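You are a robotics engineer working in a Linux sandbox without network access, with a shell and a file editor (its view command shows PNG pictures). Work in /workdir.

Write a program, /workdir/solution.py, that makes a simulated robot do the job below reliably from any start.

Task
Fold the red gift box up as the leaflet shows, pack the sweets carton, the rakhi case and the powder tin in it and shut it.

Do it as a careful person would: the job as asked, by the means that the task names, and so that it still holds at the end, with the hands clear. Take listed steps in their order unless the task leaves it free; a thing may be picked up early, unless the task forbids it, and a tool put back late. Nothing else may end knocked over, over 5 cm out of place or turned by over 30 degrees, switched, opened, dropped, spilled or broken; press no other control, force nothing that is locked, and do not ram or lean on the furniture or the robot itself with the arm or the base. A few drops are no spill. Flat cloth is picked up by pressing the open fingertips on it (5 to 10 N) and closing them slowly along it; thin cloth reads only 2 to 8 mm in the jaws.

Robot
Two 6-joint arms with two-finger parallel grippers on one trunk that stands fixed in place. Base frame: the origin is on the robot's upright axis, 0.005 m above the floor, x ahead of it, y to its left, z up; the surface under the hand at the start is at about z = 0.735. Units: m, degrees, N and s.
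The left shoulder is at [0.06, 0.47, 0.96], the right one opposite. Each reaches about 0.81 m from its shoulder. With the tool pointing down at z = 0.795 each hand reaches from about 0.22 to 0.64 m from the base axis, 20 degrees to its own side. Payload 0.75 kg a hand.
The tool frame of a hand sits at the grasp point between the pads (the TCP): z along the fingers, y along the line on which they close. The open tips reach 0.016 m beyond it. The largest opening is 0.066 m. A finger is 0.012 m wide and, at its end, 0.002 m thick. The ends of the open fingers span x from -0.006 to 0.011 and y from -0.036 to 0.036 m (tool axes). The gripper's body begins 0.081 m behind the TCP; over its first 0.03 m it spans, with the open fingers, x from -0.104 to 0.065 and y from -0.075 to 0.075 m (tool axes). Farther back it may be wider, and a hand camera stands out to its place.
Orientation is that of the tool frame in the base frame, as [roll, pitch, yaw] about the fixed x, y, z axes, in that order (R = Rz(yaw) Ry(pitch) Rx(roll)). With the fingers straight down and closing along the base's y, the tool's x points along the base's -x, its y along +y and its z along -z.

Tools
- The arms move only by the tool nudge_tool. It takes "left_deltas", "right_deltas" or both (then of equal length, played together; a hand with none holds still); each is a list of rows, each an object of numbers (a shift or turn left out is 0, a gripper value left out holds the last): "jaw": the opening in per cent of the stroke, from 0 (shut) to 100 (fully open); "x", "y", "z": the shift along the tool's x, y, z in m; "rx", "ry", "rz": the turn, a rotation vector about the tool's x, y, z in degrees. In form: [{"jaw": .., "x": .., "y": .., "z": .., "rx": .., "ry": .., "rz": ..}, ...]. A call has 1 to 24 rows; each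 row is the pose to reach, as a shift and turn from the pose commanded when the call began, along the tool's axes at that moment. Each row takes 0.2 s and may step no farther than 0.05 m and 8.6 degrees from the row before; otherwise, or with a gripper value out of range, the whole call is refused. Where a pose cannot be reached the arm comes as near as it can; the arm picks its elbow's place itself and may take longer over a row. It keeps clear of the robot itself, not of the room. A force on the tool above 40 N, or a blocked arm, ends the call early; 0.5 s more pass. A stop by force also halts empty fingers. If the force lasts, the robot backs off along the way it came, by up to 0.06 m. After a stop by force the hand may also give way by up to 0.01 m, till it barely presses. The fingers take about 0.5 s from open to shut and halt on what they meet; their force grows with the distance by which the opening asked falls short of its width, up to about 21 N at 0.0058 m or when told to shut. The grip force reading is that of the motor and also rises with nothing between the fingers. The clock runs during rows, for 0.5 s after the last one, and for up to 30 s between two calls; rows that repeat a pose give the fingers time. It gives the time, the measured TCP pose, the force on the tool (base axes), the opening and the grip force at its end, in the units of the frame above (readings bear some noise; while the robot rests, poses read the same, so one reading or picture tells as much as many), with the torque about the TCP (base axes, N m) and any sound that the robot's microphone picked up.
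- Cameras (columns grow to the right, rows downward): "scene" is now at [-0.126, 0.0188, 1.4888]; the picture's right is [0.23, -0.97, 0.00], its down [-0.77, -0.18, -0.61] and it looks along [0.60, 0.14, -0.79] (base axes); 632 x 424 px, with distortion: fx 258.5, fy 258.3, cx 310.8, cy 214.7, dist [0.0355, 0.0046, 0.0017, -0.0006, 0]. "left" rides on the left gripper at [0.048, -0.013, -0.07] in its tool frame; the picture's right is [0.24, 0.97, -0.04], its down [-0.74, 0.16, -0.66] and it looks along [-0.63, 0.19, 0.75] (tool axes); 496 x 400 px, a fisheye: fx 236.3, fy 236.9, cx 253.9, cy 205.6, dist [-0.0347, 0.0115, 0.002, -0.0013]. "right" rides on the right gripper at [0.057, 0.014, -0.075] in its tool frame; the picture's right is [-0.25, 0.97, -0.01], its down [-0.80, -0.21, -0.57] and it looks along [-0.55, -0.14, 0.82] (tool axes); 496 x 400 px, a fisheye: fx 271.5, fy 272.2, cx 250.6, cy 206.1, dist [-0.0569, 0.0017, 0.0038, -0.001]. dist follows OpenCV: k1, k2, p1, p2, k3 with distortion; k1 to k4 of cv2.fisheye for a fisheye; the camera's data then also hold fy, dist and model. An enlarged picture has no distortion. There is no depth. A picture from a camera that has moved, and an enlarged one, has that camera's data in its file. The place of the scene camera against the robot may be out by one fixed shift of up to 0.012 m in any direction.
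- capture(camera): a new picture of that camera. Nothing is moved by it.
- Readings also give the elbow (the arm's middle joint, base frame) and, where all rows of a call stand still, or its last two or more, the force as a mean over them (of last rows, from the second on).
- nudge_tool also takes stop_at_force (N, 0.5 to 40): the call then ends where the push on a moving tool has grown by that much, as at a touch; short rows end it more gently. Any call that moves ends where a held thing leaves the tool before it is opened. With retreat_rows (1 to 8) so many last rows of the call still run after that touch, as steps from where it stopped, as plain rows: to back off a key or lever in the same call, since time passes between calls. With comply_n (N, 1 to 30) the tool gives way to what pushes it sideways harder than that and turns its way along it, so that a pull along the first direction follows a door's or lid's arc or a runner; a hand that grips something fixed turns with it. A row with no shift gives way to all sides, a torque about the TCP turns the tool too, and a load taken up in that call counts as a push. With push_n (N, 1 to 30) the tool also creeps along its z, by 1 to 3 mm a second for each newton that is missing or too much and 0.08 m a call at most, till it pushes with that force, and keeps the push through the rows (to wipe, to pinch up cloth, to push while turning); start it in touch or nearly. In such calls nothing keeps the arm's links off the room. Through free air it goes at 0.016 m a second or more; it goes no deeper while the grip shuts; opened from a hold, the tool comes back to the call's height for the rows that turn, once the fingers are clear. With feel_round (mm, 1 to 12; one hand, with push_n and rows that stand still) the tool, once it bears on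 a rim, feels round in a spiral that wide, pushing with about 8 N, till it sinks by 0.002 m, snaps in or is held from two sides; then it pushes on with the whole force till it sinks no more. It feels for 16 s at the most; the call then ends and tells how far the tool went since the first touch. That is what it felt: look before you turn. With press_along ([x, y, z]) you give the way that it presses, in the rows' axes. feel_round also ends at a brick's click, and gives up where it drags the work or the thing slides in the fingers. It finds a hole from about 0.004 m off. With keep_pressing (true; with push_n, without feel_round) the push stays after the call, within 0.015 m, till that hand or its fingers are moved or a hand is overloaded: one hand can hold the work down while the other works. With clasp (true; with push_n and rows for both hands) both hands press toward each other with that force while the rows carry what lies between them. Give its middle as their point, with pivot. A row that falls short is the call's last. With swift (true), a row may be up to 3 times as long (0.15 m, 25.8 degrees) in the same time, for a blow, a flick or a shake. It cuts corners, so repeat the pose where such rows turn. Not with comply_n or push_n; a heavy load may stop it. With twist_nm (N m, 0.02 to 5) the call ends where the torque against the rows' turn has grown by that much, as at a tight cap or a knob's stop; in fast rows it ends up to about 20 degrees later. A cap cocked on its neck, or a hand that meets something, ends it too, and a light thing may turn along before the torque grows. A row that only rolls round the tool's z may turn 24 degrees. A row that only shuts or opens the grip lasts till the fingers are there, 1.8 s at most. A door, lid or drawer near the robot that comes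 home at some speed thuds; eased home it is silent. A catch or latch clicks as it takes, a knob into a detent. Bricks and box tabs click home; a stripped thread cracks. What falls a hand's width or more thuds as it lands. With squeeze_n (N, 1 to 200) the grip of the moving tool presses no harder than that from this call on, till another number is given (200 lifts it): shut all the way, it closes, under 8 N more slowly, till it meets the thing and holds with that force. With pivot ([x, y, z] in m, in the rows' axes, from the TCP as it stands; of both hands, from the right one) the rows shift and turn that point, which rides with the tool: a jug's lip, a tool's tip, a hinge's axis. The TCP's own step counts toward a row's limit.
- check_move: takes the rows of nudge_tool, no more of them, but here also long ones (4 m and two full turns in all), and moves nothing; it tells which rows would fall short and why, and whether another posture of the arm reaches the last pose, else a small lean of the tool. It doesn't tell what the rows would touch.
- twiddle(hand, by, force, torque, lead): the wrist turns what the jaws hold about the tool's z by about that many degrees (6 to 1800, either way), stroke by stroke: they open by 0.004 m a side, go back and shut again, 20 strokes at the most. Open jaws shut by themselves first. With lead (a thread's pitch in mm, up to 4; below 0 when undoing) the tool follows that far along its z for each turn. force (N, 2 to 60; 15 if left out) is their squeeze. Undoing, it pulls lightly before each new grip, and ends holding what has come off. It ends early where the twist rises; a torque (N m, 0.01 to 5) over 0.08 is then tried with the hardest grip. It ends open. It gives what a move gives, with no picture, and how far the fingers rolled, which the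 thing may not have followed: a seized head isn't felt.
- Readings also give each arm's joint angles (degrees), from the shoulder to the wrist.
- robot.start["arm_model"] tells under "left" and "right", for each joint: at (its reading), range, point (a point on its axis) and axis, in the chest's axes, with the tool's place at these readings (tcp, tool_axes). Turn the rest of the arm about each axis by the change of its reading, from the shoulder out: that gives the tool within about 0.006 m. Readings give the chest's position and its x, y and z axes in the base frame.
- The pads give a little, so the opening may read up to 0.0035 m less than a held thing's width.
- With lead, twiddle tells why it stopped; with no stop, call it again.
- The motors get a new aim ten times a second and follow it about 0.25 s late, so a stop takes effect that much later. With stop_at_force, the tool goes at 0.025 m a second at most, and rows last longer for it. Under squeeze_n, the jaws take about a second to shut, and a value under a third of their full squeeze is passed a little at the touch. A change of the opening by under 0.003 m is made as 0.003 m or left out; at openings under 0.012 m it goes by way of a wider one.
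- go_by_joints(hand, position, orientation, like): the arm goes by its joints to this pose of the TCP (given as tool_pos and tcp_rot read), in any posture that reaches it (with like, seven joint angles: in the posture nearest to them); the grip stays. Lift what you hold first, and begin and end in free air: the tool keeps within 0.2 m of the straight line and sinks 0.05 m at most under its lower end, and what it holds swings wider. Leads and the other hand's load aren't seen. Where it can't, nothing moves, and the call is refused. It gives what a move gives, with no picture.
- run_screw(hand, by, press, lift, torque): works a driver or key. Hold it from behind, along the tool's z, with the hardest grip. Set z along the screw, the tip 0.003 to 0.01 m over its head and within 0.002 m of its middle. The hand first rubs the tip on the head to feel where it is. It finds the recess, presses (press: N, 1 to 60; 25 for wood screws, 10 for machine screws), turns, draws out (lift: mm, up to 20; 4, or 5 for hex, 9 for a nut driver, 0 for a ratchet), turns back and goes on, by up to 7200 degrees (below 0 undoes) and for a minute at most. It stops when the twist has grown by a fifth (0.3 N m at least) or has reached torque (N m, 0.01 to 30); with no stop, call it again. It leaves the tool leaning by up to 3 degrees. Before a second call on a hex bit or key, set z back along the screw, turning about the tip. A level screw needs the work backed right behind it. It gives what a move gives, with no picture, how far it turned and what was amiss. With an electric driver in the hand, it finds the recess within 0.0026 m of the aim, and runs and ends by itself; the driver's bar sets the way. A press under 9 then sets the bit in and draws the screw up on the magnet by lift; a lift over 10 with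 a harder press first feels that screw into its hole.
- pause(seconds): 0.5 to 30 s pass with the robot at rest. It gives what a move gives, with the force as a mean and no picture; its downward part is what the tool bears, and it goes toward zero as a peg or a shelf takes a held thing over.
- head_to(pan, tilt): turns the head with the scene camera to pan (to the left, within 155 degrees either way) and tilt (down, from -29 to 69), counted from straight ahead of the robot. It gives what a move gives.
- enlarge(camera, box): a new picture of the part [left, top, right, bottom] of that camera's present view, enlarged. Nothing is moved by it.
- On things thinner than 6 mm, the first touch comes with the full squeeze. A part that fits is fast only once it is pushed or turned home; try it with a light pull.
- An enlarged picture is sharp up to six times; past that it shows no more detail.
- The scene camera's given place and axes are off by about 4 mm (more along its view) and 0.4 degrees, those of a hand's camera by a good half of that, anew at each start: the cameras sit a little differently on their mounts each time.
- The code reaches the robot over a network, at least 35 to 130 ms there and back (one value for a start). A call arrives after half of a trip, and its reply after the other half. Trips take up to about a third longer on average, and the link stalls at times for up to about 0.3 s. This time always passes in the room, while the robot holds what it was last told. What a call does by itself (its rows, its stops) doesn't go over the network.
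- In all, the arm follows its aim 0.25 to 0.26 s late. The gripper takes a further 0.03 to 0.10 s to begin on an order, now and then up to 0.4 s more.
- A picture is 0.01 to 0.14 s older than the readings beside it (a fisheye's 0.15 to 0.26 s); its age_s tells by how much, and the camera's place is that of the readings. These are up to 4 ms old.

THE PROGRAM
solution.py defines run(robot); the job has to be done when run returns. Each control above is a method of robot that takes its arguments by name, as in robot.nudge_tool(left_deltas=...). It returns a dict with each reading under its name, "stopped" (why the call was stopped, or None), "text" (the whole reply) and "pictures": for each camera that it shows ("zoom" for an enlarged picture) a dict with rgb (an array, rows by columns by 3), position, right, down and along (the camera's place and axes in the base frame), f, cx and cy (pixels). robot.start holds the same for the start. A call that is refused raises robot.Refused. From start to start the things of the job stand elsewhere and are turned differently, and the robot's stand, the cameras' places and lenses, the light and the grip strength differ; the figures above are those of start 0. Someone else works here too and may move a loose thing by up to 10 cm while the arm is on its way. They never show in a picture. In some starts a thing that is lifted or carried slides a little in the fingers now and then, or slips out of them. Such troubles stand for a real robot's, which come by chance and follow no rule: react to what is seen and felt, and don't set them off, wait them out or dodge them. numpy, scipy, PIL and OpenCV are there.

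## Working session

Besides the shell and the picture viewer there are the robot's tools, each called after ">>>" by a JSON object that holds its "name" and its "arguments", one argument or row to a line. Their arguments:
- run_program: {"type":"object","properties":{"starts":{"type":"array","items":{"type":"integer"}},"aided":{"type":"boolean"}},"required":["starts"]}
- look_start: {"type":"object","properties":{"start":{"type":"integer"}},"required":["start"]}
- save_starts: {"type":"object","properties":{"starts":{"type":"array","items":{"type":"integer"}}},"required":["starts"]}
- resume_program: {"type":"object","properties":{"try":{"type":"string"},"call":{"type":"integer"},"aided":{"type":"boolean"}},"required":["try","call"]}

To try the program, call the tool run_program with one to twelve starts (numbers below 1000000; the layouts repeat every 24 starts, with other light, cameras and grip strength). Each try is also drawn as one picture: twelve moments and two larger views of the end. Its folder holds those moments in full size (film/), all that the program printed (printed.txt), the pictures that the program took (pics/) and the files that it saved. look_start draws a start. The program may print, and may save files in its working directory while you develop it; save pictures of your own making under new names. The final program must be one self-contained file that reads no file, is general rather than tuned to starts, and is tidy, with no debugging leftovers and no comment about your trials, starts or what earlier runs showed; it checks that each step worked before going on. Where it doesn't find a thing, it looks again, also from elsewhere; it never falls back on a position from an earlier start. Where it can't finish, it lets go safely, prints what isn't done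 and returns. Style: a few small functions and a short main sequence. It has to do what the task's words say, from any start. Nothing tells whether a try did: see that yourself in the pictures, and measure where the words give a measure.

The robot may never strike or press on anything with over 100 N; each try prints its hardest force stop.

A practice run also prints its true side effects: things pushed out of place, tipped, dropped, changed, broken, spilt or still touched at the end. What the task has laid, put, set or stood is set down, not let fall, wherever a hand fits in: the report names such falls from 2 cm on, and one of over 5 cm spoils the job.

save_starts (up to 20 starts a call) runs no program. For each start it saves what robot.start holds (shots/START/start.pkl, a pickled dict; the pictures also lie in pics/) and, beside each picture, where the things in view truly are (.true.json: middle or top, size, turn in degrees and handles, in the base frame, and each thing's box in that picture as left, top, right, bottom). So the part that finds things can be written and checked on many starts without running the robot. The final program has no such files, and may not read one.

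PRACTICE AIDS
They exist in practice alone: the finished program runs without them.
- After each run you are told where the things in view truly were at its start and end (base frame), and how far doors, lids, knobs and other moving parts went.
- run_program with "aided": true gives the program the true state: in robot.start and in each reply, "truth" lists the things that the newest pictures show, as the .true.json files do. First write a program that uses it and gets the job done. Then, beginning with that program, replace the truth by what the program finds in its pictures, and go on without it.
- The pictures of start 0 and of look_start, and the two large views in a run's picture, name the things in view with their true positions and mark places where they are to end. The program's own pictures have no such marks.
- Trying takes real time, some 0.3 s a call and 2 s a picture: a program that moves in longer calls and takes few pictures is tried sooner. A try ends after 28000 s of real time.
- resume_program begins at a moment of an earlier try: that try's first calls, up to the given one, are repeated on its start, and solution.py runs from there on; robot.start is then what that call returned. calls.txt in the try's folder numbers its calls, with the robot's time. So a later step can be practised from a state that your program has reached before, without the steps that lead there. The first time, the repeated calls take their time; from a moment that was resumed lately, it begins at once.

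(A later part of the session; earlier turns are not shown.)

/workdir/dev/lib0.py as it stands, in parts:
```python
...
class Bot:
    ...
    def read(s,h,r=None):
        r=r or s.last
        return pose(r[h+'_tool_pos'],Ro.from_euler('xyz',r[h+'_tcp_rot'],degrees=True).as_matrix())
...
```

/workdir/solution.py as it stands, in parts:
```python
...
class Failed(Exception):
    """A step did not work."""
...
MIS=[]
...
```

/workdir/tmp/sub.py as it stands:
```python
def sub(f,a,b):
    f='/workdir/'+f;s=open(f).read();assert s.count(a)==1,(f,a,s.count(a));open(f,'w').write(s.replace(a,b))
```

```bash
cd /workdir && cat src/f_fold.py
```

```text
# ---------------------------------------------------------------- folding

WALL = 52


def rocking(name, y, inset, tilt, opening=66, height=0):
    """Jaws astride a side, with the inner fingertip on the floor, some way in from the crease."""
    return pose(Y * y) @ SIDES[name] @ astride((0, -inset, CARD / 2 + height), opening, tilt)


def stroking(name, angle):
    if angle > STEEP:
        return Need("right", 50, [[rocking(name, y, 26, most * t, 66 - 50 * t) for t in np.linspace(0, 1, 5)]
                                  for most, y in product((40, 30, 20), (0, -44, 44))], 1200)
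    return Need("right", 50, [[rocking(name, y, 3, tilt, 50) for tilt in np.linspace(0, most, 5)]
                              for most, y in product((43, 36, 29), (0, -48, 48))], 1200)


def rock_side(rig, name, angle, way):
    """Pin the floor with one fingertip and rock the hand about it, so that the other finger takes a side up by its edge.

    A low side is squeezed so that its edge doesn't slip; a steep one is pushed on past upright."""
    extent, most, steep = WALL * np.cos(np.radians(angle)), min(lean_of(way[-1]), 36 + angle), angle > STEEP
    inset = min(35, 59 - extent) if steep else max(3, 7 - angle / 4)
    at, wide, down = partial(rocking, name, way[0][1, 3], inset), inset + extent + 7, -(22 if steep else 16) * Z
    rig.belief.expect(name, 86 if steep else 0.85 * angle + most / 2, 10)
    for ear in name.replace("side", "front ear"), name.replace("side", "back ear"):
        rig.belief.expect(ear, 0, 5 if steep else 0.01)
    follow(rig, "right", at(-1.9, wide, 45 + angle / 2), at(-1.9, wide, 12), jaw=wide)
    follow(rig, "right", at(-1.9, wide, 5), step=5)
    rig.settle("right")
    follow(rig, "right", at(-1.9, wide), step=3, push=down)
    try:
        if steep:
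            jaws = [inset + 19, 0.53 * inset / np.sin(np.radians(33 + most))]
            follow(rig, "right", at(min(most, 24), jaws[0]), at(most, jaws[1]), step=3, push=down, jaw=jaws, squeeze=9)
        else:
            path = [at(tilt, wide - 7 - tilt / 8) for tilt in np.r_[-1.9, -1.9:-0.1:10j, 2:14:5j, 17:most:7j]]
            follow(rig, "right", *path, step=4, push=down, jaw=wide - 16, squeeze=4.5)
        rig.wait(DWELL if steep else 4)
    finally:
        rig.grip("right", rig.opening("right") + 4, 9)
        tilt = min(lean_of(rig.aimed("right")), 35)
        follow(rig, "right", at(tilt, wide), step=4, push=down, jaw=[wide], squeeze=9)
        follow(rig, "right", at(tilt, wide, 25))


def raise_sides(rig):
    def angle():
        return max(0, rig.belief.angles[name])

    for name in sorted(SIDES, key=lambda side: choose(rig, stroking(side, 0), [rig.belief.box])[0]):
        make_room(rig, stroking(name, angle()))
        for _ in range(16):
            approach(rig, "right", raised(best_way(rig, stroking(name, angle()))[0], 45 + angle() / 2), 66, [name])
            if angle() > 82:
                break
            try:
                if not make_room(rig, stroking(name, angle())):
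                    rock_side(rig, name, angle(), best_way(rig, stroking(name, angle())))
            except Failed:
                let_go(rig)
        require(angle() > 76, f"the {name} doesn't stay up")


def ear_grips(name):
    side, end = np.sign(PANELS[name][1][2, :2])
    return [pose((122 * side, 118 * end, CARD / 2), np.c_[side * Y, -Z, -side * X] @ rot(Y * lean * side * end)) for lean in (20, 0)]


def ear_needs(rig, end):
    return {name: bending(name, ear_grips(name), rig.belief.angles, {name: 145}) for name in (f"far {end} ear", f"near {end} ear")}


def turn_ears(rig, end, hold):
    """Turn the two ears at one end in, to a little under a right angle, while the left hand holds the box."""
    needs = ear_needs(rig, end)
    make_room(rig, hold._replace(ways=hold.ways[:3]), *needs.values())
    rig.park("right")
    press(rig, hold, 14, [raised(T, height) for need in needs.values() for T in best_way(rig, need) for height in (0, 55)])
    for name in needs:
        side = PANELS[name][0]
        for peak in 143, 152, 160:
            if rig.belief.angles[name] < 74:
                bend(rig, name, ear_grips(name), {name: peak, side: 90}, {name: 85, side: rig.belief.angles[side]})
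        require(74 <= rig.belief.angles[name], f"the {name} doesn't stay in")
    rig.park("left")


def front_point(front, slope, radius, below=0, x=-50):
    """A point of the inner wall, which has some slope, when the front wall is raised by an angle."""
    return np.array([x, 74.5, CARD / 2]) + rot(X * front) @ Y * 57 + rot(X * slope) @ [0, radius, -below]


def holding_inner_wall(front, slope):
    return astride(front_point(front, slope, 29), 0, slope - 90)


def rolled(angle):
    return about(91 * X, Y * angle)


ROLL = 28
ON_INNER_WALL = Need("left", 0, [[pose((x, 168, CARD), attitude(azimuth, lean, roll))]
                                 for x, lean, azimuth, roll in product((0, -65, 65), (30, 18, 40), (-75, -100, -50), (0, 90, 45))])
TAKING_INNER_WALL = Need("left", 56, [[rolled(ROLL) @ astride((-50, 160, 3), 0, -58), holding_inner_wall(0, slope),
                                       holding_inner_wall(72, slope - 11)] for slope in (73, 65, 57)], 6000)
ON_FLOOR = Need("right", 66, [[astride((x, -105, CARD), 66)] for x in (-35, -15)])


def lifting(rig):
    return Need("right", 36, [[rolled(angle) @ side_grip(rig, "near side", -20) for angle in (0, ROLL)]])


def bring_in_left(rig):
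    """Bring the box to where both hands can work on its front, and calibrate the left arm there."""
    make_room(rig, TAKING_INNER_WALL, ON_FLOOR, lifting(rig), *ear_needs(rig, "front").values())
    rig.park("right")
    calibrate(rig, "left")


def take_inner_wall(rig):
    """The right hand lifts the box by its near side, so that the left one can pinch the inner wall and set the box down by it."""
    belief, grip = rig.belief, best_way(rig, lifting(rig))[0]
    approach(rig, "right", raised(grip, 55), 36)
    follow(rig, "right", grip, step=15)
    rig.grip("right", 0)
    follow(rig, "right", *[rolled(angle) @ grip for angle in np.linspace(0, ROLL, 5)], step=10)
    try:
        beneath = best_way(rig, TAKING_INNER_WALL)[0]
        rig.travel("left", belief.box @ pose(60 * Y) @ beneath, jaw=56)
        follow(rig, "left", beneath, step=15)
        follow(rig, "left", rolled(ROLL) @ astride((-50, 157, 12), 0, -58), step=5, jaw=[22])
        require(rig.grip("left", 0, 14) > 0.4, "the left hand missed the inner wall")
    except Failed:
        follow(rig, "left", pose((0, 60, 30)) @ inv(belief.box) @ rig.aimed("left"), jaw=50)
        follow(rig, "right", rolled(ROLL / 2) @ grip, grip, step=10)
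        raise
    rig.grip("right", 30)
    rig.withdraw("right", 50)
    follow(rig, "left", rolled(ROLL / 2) @ holding_inner_wall(0, 45), holding_inner_wall(0, 50), step=8)
    for name, angle in ("front", 2), ("rim", 2), ("inner", 45):
        belief.expect(name, angle, 2)
    rig.look(shift=10)


def raise_front(rig):
    """Carry the front wall up by the inner wall, so that it stays part way up."""
    if rig.belief.angles["front"] < 24:
        make_room(rig, TAKING_INNER_WALL, ON_FLOOR, lifting(rig))
        take_inner_wall(rig)
        press(rig, ON_FLOOR, 20)
        grip = astride(((inv(rig.belief.box) @ rig.aimed("left"))[0, 3], 160.4, CARD / 2), 0, -90)
        slope = 90 - lean_of(choose(rig, TAKING_INNER_WALL, [rig.belief.box])[1][1])
        follow(rig, "left", folded({"inner": slope})["inner"] @ grip, step=5, rest=12)
        rig.belief.expect("inner", slope - 3, 5)
        crease(rig, "left", "inner", grip, {"front": 72, "rim": 0, "inner": slope - 83}, {"front": 40, "rim": 0, "inner": slope - 58})
        rig.look("left", doubts=["front"])
    require(rig.belief.angles["front"] >= 24, "the front wall doesn't stay up")


def curling(front, slope, radius, opening):
    """Open jaws with the upper fingertip behind the inner wall; the lower one stays clear of the box."""
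    return astride(front_point(front, slope, radius, 1, -62), opening, -40)


def behind_front(front, radius, lean, opening):
    """Open jaws with the lower fingertip behind the front wall and the upper one over the inner wall."""
    return astride([-62, 75.25, 0] + rot(X * front) @ Y * radius, -opening, -lean)


def on_rim(x, lean, pitch=0):
    """Shut fingers that lie aslant on the front wall's rim, with the box pitched up on its front edge."""
    return astride([x, 60.25, -4.5] + rot(-X * pitch) @ Z * 53.5, 0, -lean)


# A front wall that is pushed against its stop levers the ears in, so it is drawn back before the inner wall comes down on them.
CURL = ((21, 21, 52), (28, 28, 40), (50, 70, 39), (66, 98, 39), (78, 127, 38),
        (90, 146, 30), (90, 166, 29), (81, 172, 29), (82, 195, 28), (83, 215, 28))
CURL_OPENINGS = [20, 26] + [56] * 8
CLAMPING = Need("right", 44, [[astride((62, 47, z), 44) for z in (95, 44, 25, 14, 4)]])
ON_CREST = Need("left", 0, slewed([raised(on_rim(-62, 48), 2)], (12, 24)), force=30)
ON_RIM = Need("left", 0, slewed([on_rim(-20, 52)], (0, 12, -12)) + slewed([on_rim(-45, 52)], (0, 12, 24)), force=15)
TRAY = {name: 89.7 for name in ("front", "rim", "inner", *SIDES, "far front ear", "near front ear")}


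def rolling_over(angles):
    """The poses and openings that roll the inner wall over.

    To take the front wall up with it, one that is bent already is pushed nearer its crease; past that, the lower finger has to help."""
    bent, front = angles["rim"] + angles["inner"], angles["front"]
    if bent < 80:
        return [curling(up, max(slope, bent + max(up, 1.6 * up - 30)), radius if bent < 35 else min(radius, 30), jaw)
                for (up, slope, radius), jaw in zip(CURL, CURL_OPENINGS)], CURL_OPENINGS
    stages = (front - 12, 68, 55), (front, 45, 55), (42 + front / 2, 45, 47), (85, 45, 40), (85, 44, 40), (85, 29, 40)
    openings = 66, 66, 60, 50, 37, 37, 37
    return [behind_front(*stage, jaw) for stage, jaw in zip(stages, openings)] + [curling(85, 215, 28, 37)], openings


def roll_inner_wall(rig):
    """While the right hand pins the floor, the left one pushes the front wall up and the inner wall over the ears, and holds it there."""
    belief = rig.belief
    curl, openings = rolling_over(belief.angles)
    rolling = Need("left", 50, slewed(curl, (12, 24)))
    make_room(rig, rolling, ON_FLOOR, CLAMPING, ON_CREST)
    if not norm(rig.push["right"]):
        press(rig, ON_FLOOR, 20)
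    curl = best_way(rig, rolling, best_way(rig, CLAMPING, curl[-1:]))
    approach(rig, "left", raised(curl[0], 10), openings[0])
    follow(rig, "left", *curl, jaw=openings, step=7)
    require(rig.lag("left") < 28, "the inner wall doesn't roll over")
    for name, angle, spread in ("front", 87, 5), ("rim", 12, 5), ("inner", 108, 15):
        belief.expect(name, angle, spread)


def pinch_inner_wall(rig):
    """The right hand takes the rolled wall over from the left one and pinches it against the ears."""
    belief, clamp = rig.belief, best_way(rig, CLAMPING)
    approach(rig, "right", clamp[0], CLAMPING.opening)
    aside = front_point(belief.angles["front"], 0, 0)[1] - 74.5
    above, touching, *depths = [pose(aside * Y) @ T for T in clamp]
    follow(rig, "right", above)
    rig.settle("right", 1.5)
    follow(rig, "right", touching, step=8)
    require(rig.lag("right") < 8, "the inner wall is caught on the ears")
    follow(rig, "right", depths[0], step=6)
    if not rig.parked("left"):
        holding = inv(belief.box) @ rig.aimed("left")
        follow(rig, "left", pose((0, 8, 18)) @ holding, pose((0, 50, 60)) @ holding, jaw=rig.opening("left") + 6)
    for lower in depths[1:]:
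        if rig.grip("right", 0) < 7:
            break
        rig.grip("right", rig.opening("right") + 5)
        follow(rig, "right", lower, step=4)
    require(3 < rig.grip("right", 0) < 9, "the inner wall doesn't go down")
    belief.x[:3] = apply(belief.box, (aside - 3) * Y)
    for name, angle in TRAY.items():
        belief.expect(name, angle, 1)


def latch(rig):
    """Ease the pinch so that the tabs stand over their slots, and press the rolled wall down; if they miss, pinch it anew."""
    crest = press(rig, ON_CREST, 10)
    for force, opening in product((24, 25, 26, 28), (7, 7.4, 6.7)):
        rig.grip("right", opening)
        follow(rig, "left", crest, step=4, push=-force * Z, rest=3)
        if rig.heard.count("click") > 1:
            return
        follow(rig, "left", crest, step=4, push=-10 * Z, rest=3)
        rig.grip("right", 0)
    require("click" in rig.heard, "the inner wall's tabs don't click home")


def lock_front(rig):
    """Push the front wall up, roll the inner wall over the ears and click its tabs home."""
    if rig.belief.angles["front"] < 80:
        raise_front(rig)
        roll_inner_wall(rig)
        rig.heard = ""
    if "click" not in rig.heard:
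        pinch_inner_wall(rig)
        latch(rig)
        rig.park("left")
        rig.grip("right", 26)
        rig.withdraw("right", 90)
        rig.look("right", doubts=["front"])
    require(rig.belief.angles["front"] >= 80, "the front wall sprang open")


FLAP_GRIP = pose((0, -293, CARD / 2), attitude(90, 90, -90))
PITCH = 18
LID_PEAK = {"back": 90, "lid": 30, "flap": 0}
TAKING_FLAP = Need("right", 50, [[pose(point, attitude(90, 55, -90)) for point in ((0, -340, 125), (0, -285, 56))]
                                 + [folded(angles)["flap"] @ FLAP_GRIP for angles in ({"back": 50, "lid": 17}, LID_PEAK)]])
WING_GRIPS = {name: [pose((122 * s, -234, CARD / 2), attitude(90 + s * lean, 90, 90)) for lean in (20, 10)]
              for name, s in (("far wing", 1), ("near wing", -1))}
WINGS = [bending(name, grips, {"back": 37, "lid": 16, name: 0}, {name: 153}) for name, grips in WING_GRIPS.items()]


def flap_end(belief):
    return apply(inv(belief.box) @ belief.frames["flap"], (0, -313.3, CARD / 2))


def take_flap(rig):
    """The left hand tips the tray on its front edge, so that the right one can pinch the flap and let the tray down by it."""
    def pitched(angle):
        return pose((on_rim(0, 0, angle) - on_rim(0, 0))[:3, 3]) @ rim

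    def pitch(*angles):
        for angle in angles:
            follow(rig, "left", pitched(angle), step=3, push=rot(-X * (max(angle, 3) - 3)) @ Z * -15)

    belief, angles = rig.belief, rig.belief.angles
    rig.travel("right", belief.box @ best_way(rig, TAKING_FLAP)[0], jaw=50)
    rim = press(rig, ON_RIM, 15)
    pitch(PITCH / 3, PITCH * 2 / 3, PITCH)
    for name, change in ("pitch", PITCH - 2), ("back", -3), ("lid", -1), ("flap", -1), ("far wing", 0), ("near wing", 0):
        belief.expect(name, angles.get(name, 0) + change, 3)
    rig.look("right")
    at_end = pose(flap_end(belief), attitude(90, 55, -90))
    belief.expect("pitch", 0, 0.01)
    require(at_end[2, 3] > 45, "the tray didn't tip")
    follow(rig, "right", at_end @ pose(-25 * Z), at_end @ pose(20 * Z), step=15)
    require(rig.grip("right", 0, 12) > 0.3, "the right hand missed the flap")
    for name, angle in ("back", angles["back"] + 10), ("lid", angles["lid"] + 3), ("flap", 22 - angles["back"] - angles["lid"]):
        belief.expect(name, angle, 3)
    follow(rig, "left", raised(pitched(PITCH), 14), step=7)
    follow(rig, "right", folded(belief.angles)["flap"] @ FLAP_GRIP, step=8)
    follow(rig, "left", raised(pitched(3), 12), step=7)
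    pitch(3, 0)


def raise_back(rig):
    """While the left hand holds the tray, carry the back wall up by the flap, so that it stays part way up."""
    belief = rig.belief
    if belief.angles["back"] < 24:
        make_room(rig, ON_RIM, TAKING_FLAP, *WINGS)
        rest = {"back": 42, "lid": max(17, belief.angles["lid"]), "flap": 0}
        if flap_end(belief)[2] < 90:
            take_flap(rig)
            crease(rig, "right", "flap", FLAP_GRIP, LID_PEAK, rest)
        else:
            press(rig, ON_RIM, 15)
            bend(rig, "flap", [FLAP_GRIP], LID_PEAK, rest)
        rig.look("right", doubts=["back"])
    require(belief.angles["back"] >= 24, "the back wall doesn't stay up")


def crease_lid(rig):
    """Fold the lid's wings and its flap in."""
    belief = rig.belief
    raise_back(rig)
    for name, enough in [("far wing", 85), ("near wing", 85), ("flap", 56)]:
        for more in 0, 6, 12:
            if belief.angles[name] < enough:
                if not norm(rig.push["left"]):
                    make_room(rig, ON_RIM, *WINGS)
                    press(rig, ON_RIM, 15)
                lid = {key: belief.angles[key] for key in ("back", "lid")}
                if name == "flap":
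                    bend(rig, name, [pose((20, -298, CARD / 2), attitude(90, 90, 90))],
                         {key: angle - 4 for key, angle in lid.items()} | {name: 108 + more}, lid | {name: 63})
                else:
                    bend(rig, name, WING_GRIPS[name], {name: 153 + more}, lid | {name: 90})
        require(belief.angles[name] >= enough - 6, f"the {name} doesn't stay in")
    rig.park("left")


def tucking(back, lid, flap, x=50):
    """Open jaws that span the lid's corner, one fingertip on the flap and the other finger on the lid."""
    point = apply(folded({"back": back, "lid": lid, "flap": flap})["flap"], (x, -296, 0))
    return astride(point, -58, min(50, 180 - back - lid - np.degrees(np.arcsin(27 * np.sin(np.radians(flap)) / 58))))


def on_lid(lid, tilt):
    return astride(apply(folded({"back": 90, "lid": lid})["lid"], (50, -212, 0)), 58, tilt)


def behind_lid(back, lid, radius):
    """Open jaws behind the lid, with the foremost fingertip on it at some distance from its crease."""
    point = apply(folded({"back": back, "lid": lid})["lid"], (min(radius / 2, 50), -126.5 - radius, 0))
    return astride(point, -58, min(35, 180 - back - lid))


def carrying_over(rig):
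    """The path that takes the lid over until its wings are in and the jaws span its corner.

    The fingertip slides down to the lid's foot to push the back wall up, or the wings would come down behind the back ears."""
    back, lid, flap = (rig.belief.angles[name] for name in ("back", "lid", "flap"))
    upright = max(back, 88 - lid)
    stages = [(back, lid - 15, 135), (back, lid, 125), ((back + upright) / 2, lid, 120), (upright, lid, 110), (upright, lid, 10),
              (45 + upright / 2, lid, 10), (90, lid, 10), (90, 30 + lid / 2, 55), (90, 53, 110), (90, 55, 155)]
    return [behind_lid(*stage) for stage in stages] + [tucking(90, 53, flap), tucking(90, 54, 100)]


LID_DOWN = 177.5
TIP_ON_RIM = Need("left", 0, [[pose((-62, 71, 53.5), attitude(azimuth, 36, 90))] for azimuth in (-60, -45)])
SHUTTING = [tucking(89, 60, 100), tucking(89, 78, 106), on_lid(90, 0)]


def slip_flap_in(rig):
    """Bend the flap under and lower it behind the front wall; if it catches on the rim, lift it and bend it further."""
    stages = (88, 65, 114), (88, 71, 114), (87, 76, 113), (89, 79, 106)
    for further in 5, 9, 12:
        follow(rig, "right", tucking(89, 60, 110), *[pose(-further * Y) @ tucking(*stage) for stage in stages], step=6)
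        if (rig.tip("right") - rig.aimed("right"))[2, 3] < 7:
            return follow(rig, "right", on_lid(78, 15), step=8)
    raise Failed("the flap doesn't go in")


def tuck(rig):
    """Carry the lid over by its corner, so that the wings slip in; bend the flap in behind the front wall; push the lid down."""
    path = carrying_over(rig)
    shutting = Need("right", 58, [[path[0] @ pose(-60 * Z), *path[1:], *SHUTTING]])
    make_room(rig, TIP_ON_RIM, shutting)
    way = best_way(rig, shutting, TIP_ON_RIM.ways[0])
    approach(rig, "right", way[0], 58, ["flap"])
    require(rig.belief.angles["flap"] > 45, "the flap has opened")
    rim = press(rig, TIP_ON_RIM, 16, way)
    path = carrying_over(rig)
    follow(rig, "right", path[0] @ pose(-40 * Z))
    follow(rig, "right", *path, step=8)
    require(rig.lag("right") < 12, "a wing is caught")
    slip_flap_in(rig)
    for name in "back", "lid", "flap", "far back ear", "near back ear":
        rig.belief.expect(name, 89, 2 if "ear" in name else 6)
    follow(rig, "left", raised(rim, 7), pose((-30, 60, 47)) @ rim)
    follow(rig, "right", on_lid(90, 0), step=5, rest=3)
    rig.withdraw("right", 90)
    rig.park("left")


def sticks_out(x, name, views):
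    """Whether a panel's edges show at any angle at which it would stand out of the shut box."""
    own = EDGE_PANEL == list(PANELS).index(name)
    options = [[find_edges(with_angles(x, option), view, 2) for view in views] for option in sweep(name)[:14]]
    return any(sum(own[found].sum() - 0.6 * own[expected].sum() for found, _, _, expected in edges) > 6 for edges in options)


def shut(rig):
    """Shut the lid, and see that it stays down with nothing sticking out."""
    belief = rig.belief
    if rig.retrying and belief.angles["back"] < 60:
        crease_lid(rig)
        for side in SIDES:
            make_room(rig, sliding(rig, [side]))
            slide(rig, belief.box, sliding(rig, [side]))
    if belief.angles["back"] + belief.angles["lid"] <= LID_DOWN:
        tuck(rig)
    rig.look("right", doubts=[sweep("back", "lid", flap=60), "lid"])
    require(belief.angles["back"] + belief.angles["lid"] > LID_DOWN, "the lid doesn't stay down")
    views = [rig.overview(), rig.view("right")]
    for name in "flap", *WING_GRIPS:
        require(not sticks_out(belief.x, name, views), f"the {name} is outside the box")
```

```bash
cd /workdir && cat tmp/x124.py; echo ------; cat tmp/x119.py; echo -----; cat rs; echo ----; cat fin; ls old | tail -5; ls runs | tail -12
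```

```text
_follow=follow
def follow(rig,hand,*path,**k):
    c=traceback.extract_stack()[-2].name
    if c=='roll_inner_wall':
        J=k.pop('jaw')
        for i,(T,j) in enumerate(zip(path,J)):
            for P in [blend(path[i-1],T,.5)]*(i in HALVES)+[T]:
                _follow(rig,hand,P,jaw=[j],**k)
                if i>=FIRST:
                    rig.overview();A=truth_of(rig.robot.last)[0];rig.view('left');A|=truth_of(rig.robot.last)[0]
                    log(' .',i,apply(inv(rig.belief.box)@rig.tip(hand),[(0,j/2,0),(0,-j/2,0)])[:,1:].ravel(),'lag%.0f'%rig.lag(hand),*[A.get(n) for n in('front','rim','inner','far front ear','near front ear','near side')])
    else: _follow(rig,hand,*path,**k)
HALVES,FIRST=(5,6),3
------

_follow=follow
def follow(rig,hand,*path,**k):
    c=traceback.extract_stack()[-2].name
    if c=='roll_inner_wall' and rig.retrying and STEPWISE:
        for T,j in zip(path,k.pop('jaw')):
            _follow(rig,hand,T,jaw=[j],**k);log(' .',hand[0],fing(rig,hand),'lag%.0f'%rig.lag(hand));tr(rig,'','scene','front','rim','inner','far front ear','near front ear')
    else: _follow(rig,hand,*path,**k)
_latch=latch
def latch(rig):
    if len(MIS)>=FAILS: return _latch(rig)
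    crest=press(rig,ON_CREST,10);rig.grip('right',10);follow(rig,'left',crest,step=4,push=-24*Z,rest=20);raise Failed('provoked')
STEPWISE,FAILS=1,1
-----
#!/bin/bash
# rs run state step [laststep] [tries]  |  rs - [laststep] [tries]
if [ "$1" = "-" ]; then l="RESUME,LASTSTEP,TRIES=None,${2:-99},${3:-1}"; else l="RESUME,LASTSTEP,TRIES=('$1',$2,$3),${4:-99},${5:-1}"; fi
sed -i "1s/.*/$l/" dev/e1.py; ./mk dev/e1.py
----
#!/bin/bash
cd /workdir; python3 - <<'P'
import glob
open('solution.py','w').write('\n\n\n'.join(open(f).read().strip('\n') for f in sorted(glob.glob('src/*.py')))+'\n')
P
python3 -c "import solution" && wc solution.py && awk 'length>140{print FILENAME": "FNR": "length}' solution.py; rm -rf __pycache__
final_100.py
final_115.py
final_121.py
src
src_100
121_start726
121_start727
121_start728
121_start729
121_start730
121_start731
122_start727
123_start29
123_start727
123_start729
124_start29
125_start29
```

```bash
cd /workdir && grep "^ \. " runs/124_start29/log.txt; echo; grep "^ \. " runs/125_start29/log.txt; grep -n "^CURL" -A2 old/final_121.py
```

```text
 . 3 [ 97.4  87.8 134.1  54.6] lag5 68.8 3.7 22.9 None 85.5 81.5
 . 4 [ 66.5  83.7 103.2  50.4] lag4 89.8 4.3 24.1 89.6 89.6 81.1
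 . 5 [59.4 79.7 96.  46.4] lag2 90.6 8.2 34.1 91.1 91.2 81.1
 . 5 [52.3 74.1 88.9 40.7] lag3 92.3 12.2 43.6 103.7 103.2 81.0
 . 6 [52.1 68.1 88.7 34.7] lag3 91.0 13.9 57.5 93.7 93.6 80.9
 . 6 [51.4 64.6 87.8 30.9] lag6 90.9 12.7 66.9 93.6 93.4 81.2
 . 7 [52.6 58.4 88.9 24.6] lag8 89.3 11.6 83.5 90.7 90.6 82.1
 . 8 [54.3 56.6 90.5 22.4] lag15 88.6 10.4 90.3 89.3 89.3 82.6

 . 4 [ 66.9  84.8 106.5  49.1] lag3 89.2 4.2 24.1 89.5 89.5 81.0
 . 5 [51.4 74.7 90.9 38.9] lag3 92.8 12.2 42.9 107.1 106.5 81.0
 . 6 [47.4 69.6 86.7 33.6] lag5 93.8 14.7 51.4 113.8 112.9 80.9
 . 7 [49.5 70.2 88.7 34. ] lag7 91.8 14.1 52.4 99.4 99.1 80.5
 . 7 [53.5 69.8 92.5 33.4] lag8 91.0 13.4 52.8 94.0 93.9 80.5
 . 8 [53.9 60.3 92.9 23.6] lag10 90.3 11.5 82.5 92.2 92.6 82.1
 . 9 [53.5 56.6 92.  19.4] lag15 90.9 11.5 88.0 92.6 93.0 82.7
1360:CURL = (21, 21, 52), (28, 28, 40), (50, 70, 39), (66, 98, 39), (78, 128, 37), (83, 155, 34), (85, 178, 31), (86, 195, 29), (86, 215, 28)
1361:CURL_OPENINGS = 20, 26, 52, 52, 52, 52, 52, 52, 52
1362-CLAMPING = Need("right", 44, [[astride((62, 47, z), 44) for z in (95, 44, 25, 14, 4)]])
1363-ON_CREST = Need("left", 0, slewed([raised(on_rim(-62, 48), 2)], (12, 24)), force=30)
```

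```bash
cd /workdir && python3 - <<'P'
exec(open('tmp/sub.py').read())
sub('src/f_fold.py','''CURL = ((21, 21, 52), (28, 28, 40), (50, 70, 39), (66, 98, 39), (78, 127, 38),
        (90, 146, 30), (90, 166, 29), (81, 172, 29), (82, 195, 28), (83, 215, 28))
CURL_OPENINGS = [20, 26] + [56] * 8''','''CURL = (21, 21, 52), (28, 28, 40), (50, 70, 39), (66, 98, 39), (78, 128, 37), (82, 155, 34), (78, 176, 31), (78, 193, 29), (82, 215, 28)
CURL_OPENINGS = 20, 26, 52, 52, 52, 52, 52, 52, 52''')
P
./rs 123_start29 299 4 4 1; cat tmp/x124.py >> solution.py; echo "HALVES,FIRST=(6,7),5" >> solution.py
```

```text
(no output)
```

>>> {"name": "resume_program", "arguments": {
  "try": "123_start29",
  "call": 299,
  "aided": true
}}

```text
start 29: the program ran to its end; ended at 625 s after 62 calls; force stops 0; side effects: none; picture: runs/126_start29/film.png
truly, at the start (base frame, m): red gift box middle [0.456, -0.101, 0.742], turned -160.0 degrees; sweets carton middle [0.316, 0.284, 0.759], turned 86.0 degrees; red gift box inside top [0.457, -0.102, 0.743], turned -160.0 degrees; rakhi case middle [0.424, 0.261, 0.758], turned 84.0 degrees; powder tin middle [0.492, 0.231, 0.759], turned 166.0 degrees; red gift box right front ear middle [0.312, -0.046, 0.742], turned to -0.0 degrees (shut 90.0, open 0.0); small project board middle [0.418, 0.271, 0.745], turned 81.0 degrees; red gift box right side middle [0.346, -0.141, 0.742], turned to -0.0 degrees (shut 90.0, open 0.0); red gift box wall top middle [0.412, 0.02, 0.742], turned to -0.0 degrees (shut 90.0, open 0.0); red gift box front wall middle [0.421, -0.006, 0.742], turned to -0.0 degrees (shut 90.0, open 0.0); red gift box inner wall middle [0.402, 0.046, 0.742], turned to -0.0 degrees (shut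 90.0, open 0.0); red gift box right back ear middle [0.381, -0.235, 0.742], turned to 0.0 degrees (shut 90.0, open 0.0); red gift box back wall middle [0.491, -0.195, 0.742], turned to -0.0 degrees (shut 90.0, open 0.0); red gift box left front ear middle [0.531, 0.035, 0.742], turned to -0.0 degrees (shut 90.0, open 0.0); red gift box left side middle [0.566, -0.061, 0.742], turned to -0.0 degrees (shut 90.0, open 0.0); red gift box right lid wing middle [0.425, -0.327, 0.742], turned to 0.0 degrees (shut 90.0, open 0.0)
truly, at the end (base frame, m): red gift box middle [0.452, -0.189, 0.742], turned -155.0 degrees; sweets carton middle [0.316, 0.284, 0.759], turned 86.0 degrees; red gift box inside top [0.452, -0.19, 0.743], turned -155.0 degrees; rakhi case middle [0.424, 0.261, 0.758], turned 84.0 degrees; powder tin middle [0.492, 0.231, 0.759], turned 166.0 degrees; red gift box right lid wing middle [0.439, -0.417, 0.742], turned to 0.4 degrees (shut 90.0, open 0.0); red gift box right back ear middle [0.411, -0.318, 0.768], turned to -1.2 degrees (shut 90.0, open 0.0); small project board middle [0.418, 0.271, 0.745], turned 81.0 degrees
truly, parts that move: red gift box right front ear turns from 90 (shut) to 0 (open) degrees: -0 at the start, -0 to 102.2 on the way, 89.6 at the end; red gift box right side turns from 90 (shut) to 0 (open) degrees: -0 at the start, -0 to 89.2 on the way, 89.2 at the end; red gift box wall top turns from 90 (shut) to 0 (open) degrees: -0 at the start, -0 to 90 on the way, 88.6 at the end; red gift box front wall turns from 90 (shut) to 0 (open) degrees: -0 at the start, -0 to 92.2 on the way, 89.5 at the end; red gift box inner wall turns from 90 (shut) to 0 (open) degrees: -0 at the start, -0 to 125.4 on the way, 90.6 at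 the end; red gift box right back ear turns from 90 (shut) to 0 (open) degrees: 0 at the start, -1.3 to 0 on the way, -1.2 at the end; red gift box back wall turns from 90 (shut) to 0 (open) degrees: -0 at the start, -1.7 to -0 on the way, -0 at the end; red gift box left front ear turns from 90 (shut) to 0 (open) degrees: -0 at the start, -0 to 102.6 on the way, 89.6 at the end
```

```bash
cd /workdir && grep "^ \. " runs/126_start29/log.txt; tail -8 runs/126_start29/log.txt | cut -c1-220
```

```text
 . 5 [52.8 73.5 89.4 40.1] lag3 92.2 12.5 44.3 102.6 102.2 81.0
 . 6 [53.7 67.  90.4 33.5] lag3 91.0 14.6 57.2 94.2 94.1 80.9
 . 6 [55.2 63.4 91.8 30. ] lag5 89.1 13.8 69.0 90.1 91.0 81.3
 . 7 [55.6 59.6 92.2 26. ] lag5 88.2 12.4 80.7 89.3 89.4 81.9
 . 7 [55.5 58.7 92.  24.9] lag9 88.4 11.5 84.6 89.4 89.5 82.2
 . 8 [55.4 53.9 91.6 19.8] lag13 89.4 10.7 99.4 89.5 89.5 83.4
 grip latch r 7 [63.  76.8 14.1] [63.  69.7 14.1] w7.1 F1.2 [0 0 0]
   348  {'front': 90, 'rim': 58, 'inner': 120} (457, -191, 742, 27, 0)
  !! 349 heard: click, click
 grip lock_front r 26 [62.3 88.2 14. ] [62.3 62.4 13.9] w25.8 F0.0 [-7 -6  1]
   353  {'front': 90, 'rim': 89, 'inner': 91} (452, -189, 742, 25, 0)
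   look 356 0.84 [ 452.6 -187.    25.1] (452, -189, 742, 25, 0) 
== saved 356 next step 5 t=616
   361 end {'near back ear': -1, 'near wing': 0} (452, -189, 742, 25, 0)
```

```bash
cd /workdir && ./rs 101_start487 366 4 4 3; cat tmp/x119.py >> solution.py; cat >> solution.py <<'P'
FAILS=0
_pinch=pinch_inner_wall
def pinch_inner_wall(rig):
    if not MIS: raise Failed('provoked')
    return _pinch(rig)
P
```

```text
(no output)
```

>>> {"name": "resume_program", "arguments": {
  "try": "101_start487",
  "call": 366,
  "aided": true
}}

```text
start 487: the program ran to its end; ended at 753 s after 79 calls; force stops 0; side effects: none; picture: runs/127_start487/film.png
truly, at the start (base frame, m): red gift box middle [0.375, -0.298, 0.74], turned -165.0 degrees; sweets carton middle [0.41, 0.031, 0.757], turned -66.0 degrees; red gift box inside top [0.375, -0.299, 0.741], turned -165.0 degrees; rakhi case middle [0.503, -0.005, 0.757], turned 169.0 degrees; powder tin middle [0.579, -0.024, 0.758], turned 164.0 degrees; red gift box back wall middle [0.401, -0.395, 0.74], turned to -0.0 degrees (shut 90.0, open 0.0); small project board middle [0.498, 0.011, 0.743], turned 78.0 degrees; red gift box left side middle [0.488, -0.267, 0.74], turned to -0.0 degrees (shut 90.0, open 0.0); red gift box left back ear middle [0.514, -0.364, 0.74], turned to 0.0 degrees (shut 90.0, open 0.0); red gift box inner wall middle [0.333, -0.146, 0.74], turned to -0.0 degrees (shut 90.0, open 0.0); red gift box wall top middle [0.341, -0.173, 0.74], turned to -0.0 degrees (shut 90.0, open 0.0); red gift box front wall middle [0.348, -0.201, 0.74], turned to -0.0 degrees (shut 90.0, open 0.0); red gift box lid middle [0.427, -0.489, 0.74], turned to 0.0 degrees (shut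 90.0, open 0.0); red gift box right side middle [0.262, -0.329, 0.74], turned to 0.0 degrees (shut 90.0, open 0.0); red gift box right back ear middle [0.288, -0.425, 0.74], turned to 0.0 degrees (shut 90.0, open 0.0); red gift box left front ear middle [0.461, -0.169, 0.74], turned to -0.0 degrees (shut 90.0, open 0.0)
truly, at the end (base frame, m): red gift box middle [0.384, -0.264, 0.74], turned 174.0 degrees; sweets carton middle [0.41, 0.031, 0.757], turned -66.0 degrees; red gift box inside top [0.384, -0.265, 0.741], turned 174.0 degrees; rakhi case middle [0.503, -0.005, 0.757], turned 169.0 degrees; powder tin middle [0.579, -0.024, 0.758], turned 164.0 degrees; red gift box lid flap middle [0.355, -0.553, 0.741], turned to 1.2 degrees (shut 90.0, open 0.0); red gift box right lid wing middle [0.257, -0.453, 0.74], turned to 0.2 degrees (shut 90.0, open 0.0); red gift box lid middle [0.364, -0.46, 0.74], turned to -0.5 degrees (shut 90.0, open 0.0); red gift box right back ear middle [0.283, -0.354, 0.766], turned to -0.2 degrees (shut 90.0, open 0.0); red gift box left lid wing middle [0.471, -0.475, 0.741], turned to 1.2 degrees (shut 90.0, open 0.0); red gift box back wall middle [0.374, -0.364, 0.74], turned to 0.3 degrees (shut 90.0, open 0.0); red gift box left back ear middle [0.465, -0.372, 0.766], turned to 0.1 degrees (shut 90.0, open 0.0); red gift box right side middle [0.293, -0.255, 0.766], turned to 89.3 degrees (shut 90.0, open 0.0)
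truly, parts that move: red gift box back wall turns from 90 (shut) to 0 (open) degrees: -0 at the start, -1.8 to 1.7 on the way, 0.3 at the end; red gift box left side turns from 90 (shut) to 0 (open) degrees: -0 at the start, -0 to 143.1 on the way, 89.3 at the end; red gift box left back ear turns from 90 (shut) to 0 (open) degrees: 0 at the start, -11 to 0.3 on the way, 0.1 at the end; red gift box inner wall turns from 90 (shut) to 0 (open) degrees: -0 at the start, -1.4 to 126.8 on the way, 90.4 at the end; red gift box wall top turns from 90 (shut) to 0 (open) degrees: -0 at the start, -4.4 to 91.6 on the way, 88.8 at the end; red gift box front wall turns from 90 (shut) to 0 (open) degrees: -0 at the start, -4.7 to 90.8 on the way, 89.5 at the end; red gift box lid turns from 90 (shut) to 0 (open) degrees: 0 at the start, -0.5 to 5.3 on the way, -0.5 at the end; red gift box right side turns from 90 (shut) to 0 (open) degrees: 0 at the start, 0 to 145.3 on the way, 89.3 at the end
```

```bash
cd /workdir && cut -c1-170 runs/127_start487/log.txt | tail -70
```

```text
   look 369 0.77 [ 386.1 -254.3   -7.8] (394, -251, 740, -8, 0) front 36/36.2 inner 18/14.4 far side 87/85.1 far front ear 86/? near side 83/81.1 near front ear 85/85.0
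MISHAP provoked ['lock_front', 'pinch_inner_wall']
== saved 371 mishap t=648
   look 380 0.88 [ 381.  -271.3   -5.7] (388, -268, 740, -5, 0) front 50/? rim 18/? inner 28/? near side 80/81.6
   look 383 0.86 [ 380.9 -271.5   -5.6] (388, -268, 740, -5, 0) rim 13/1.5 inner 33/43.6
   look 387 0.87 [ 380.8 -271.4   -5.7] (388, -268, 740, -5, 0) inner 33/43.6
   look 396 0.83 [ 380.6 -271.5   -5.6] (388, -268, 740, -5, 0) rim 13/1.5 inner 33/43.5
 . l [-61.6 142.5  44.5] [-64.7 157.8  31.7] w20.2 F0.0 [-5  8  4] lag4
   398  {'front': 51, 'rim': 2, 'inner': 44, 'near front ear': 85} (388, -268, 740, -5, 0)
 . l [-59.4 134.2  54.8] [-63.5 153.9  38. ] w26.2 F0.0 [-1  2 -5] lag1
   400  {'front': 51, 'rim': 2, 'inner': 44, 'near front ear': 85} (388, -268, 740, -5, 0)
 . l [-57.  110.9  74.5] [-65.3 149.8  40.9] w52.1 F0.1 [-7 12  2] lag1
   402  {'front': 51, 'rim': 2, 'inner': 44, 'near front ear': 85} (388, -268, 740, -5, 0)
 . l [-55.3  85.8  79.1] [-63.6 124.7  45.7] w51.9 F0.0 [-7 14  3] lag3
   404  {'front': 70, 'rim': 2, 'inner': 45, 'far front ear': 86, 'near front ear': 86} (388, -268, 740, -5, 0)
 . l [-55.5  65.9  77. ] [-63.6 104.8  43.7] w51.9 F0.2 [-8 17  4] lag3
   406  {'front': 82, 'rim': 2, 'inner': 50, 'far front ear': 88, 'near front ear': 88} (388, -268, 740, -5, 0)
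 . l [-55.4  56.7  72.3] [-63.6  95.7  38.7] w52.1 F0.1 [-8 16  3] lag3
   408  {'front': 87, 'rim': 4, 'inner': 58, 'far front ear': 89, 'near front ear': 89} (388, -268, 740, -5, 0)
 . l [-55.7  57.3  62.4] [-64.2  96.2  28.8] w52.1 F0.3 [1 1 5] lag3
   410  {'front': 82, 'rim': 8, 'inner': 81, 'far front ear': 88, 'near front ear': 88} (388, -268, 740, -5, 0)
 . l [-55.8  55.5  60.9] [-64.   94.3  26.5] w52.5 F1.0 [ 2 -2  7] lag10
   412  {'front': 84, 'rim': 9, 'inner': 83, 'far front ear': 88, 'near front ear': 89} (388, -268, 740, -5, 0)
 . l [-55.7  55.2  56.6] [-63.7  93.9  21.7] w52.7 F2.1 [ 0 -2  9] lag15
   414  {'front': 84, 'rim': 10, 'inner': 91, 'far front ear': 89, 'near front ear': 90} (388, -268, 740, -5, 0)
   look 417 0.75 [ 380.4 -271.4   -5.7] (388, -268, 740, -5, 0) front 83/84.1 inner 97/97.6 far front ear 84/88.8 near side 80/84.9 near front ear 85/89.2
 grip pinch_inner_wall r 0 [62.1 77.8 22.2] [62.1 73.  22.2] w4.8 F32.8 [0 1 2]
 grip pinch_inner_wall r 0 [62.1 77.8 22.2] [62.1 73.  22.2] w4.8 F32.8 [1 0 3]
   look 428 0.82 [ 378.6 -267.8   -5.8] (386, -264, 741, -5, 0) front 90/90.5 rim 90/53.4 inner 90/126.1 far side 90/88.3 far front ear 90/90.0 near side 88/88.3 near fro
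 grip latch r 7 [64.2 75.5 21.9] [64.2 67.9 21.9] w7.6 F0.0 [1 0 1]
   432  {'front': 90, 'rim': 58, 'inner': 120} (385, -264, 741, -6, 1)
  !! 433 heard: click, click
 grip lock_front r 26 [62.5 84.6 21.7] [62.5 59.  21.8] w25.6 F0.1 [-3 -2  2]
   437  {'front': 90, 'rim': 89, 'inner': 90} (384, -264, 740, -6, 0)
   look 440 0.81 [ 376.5 -267.4   -6. ] (384, -264, 740, -6, 0) 
== saved 440 next step 5 t=745
   445 end {'back': 0, 'lid': 0, 'flap': 1, 'far back ear': 0, 'far wing': 1, 'near side': 89, 'near back ear': 0, 'near wing': 0} (384, -264, 740, -6, 0)
```

```bash
cd /workdir && ./fin && cp solution.py old/final_128.py
```

```text
 1850 11754 90159 solution.py
```

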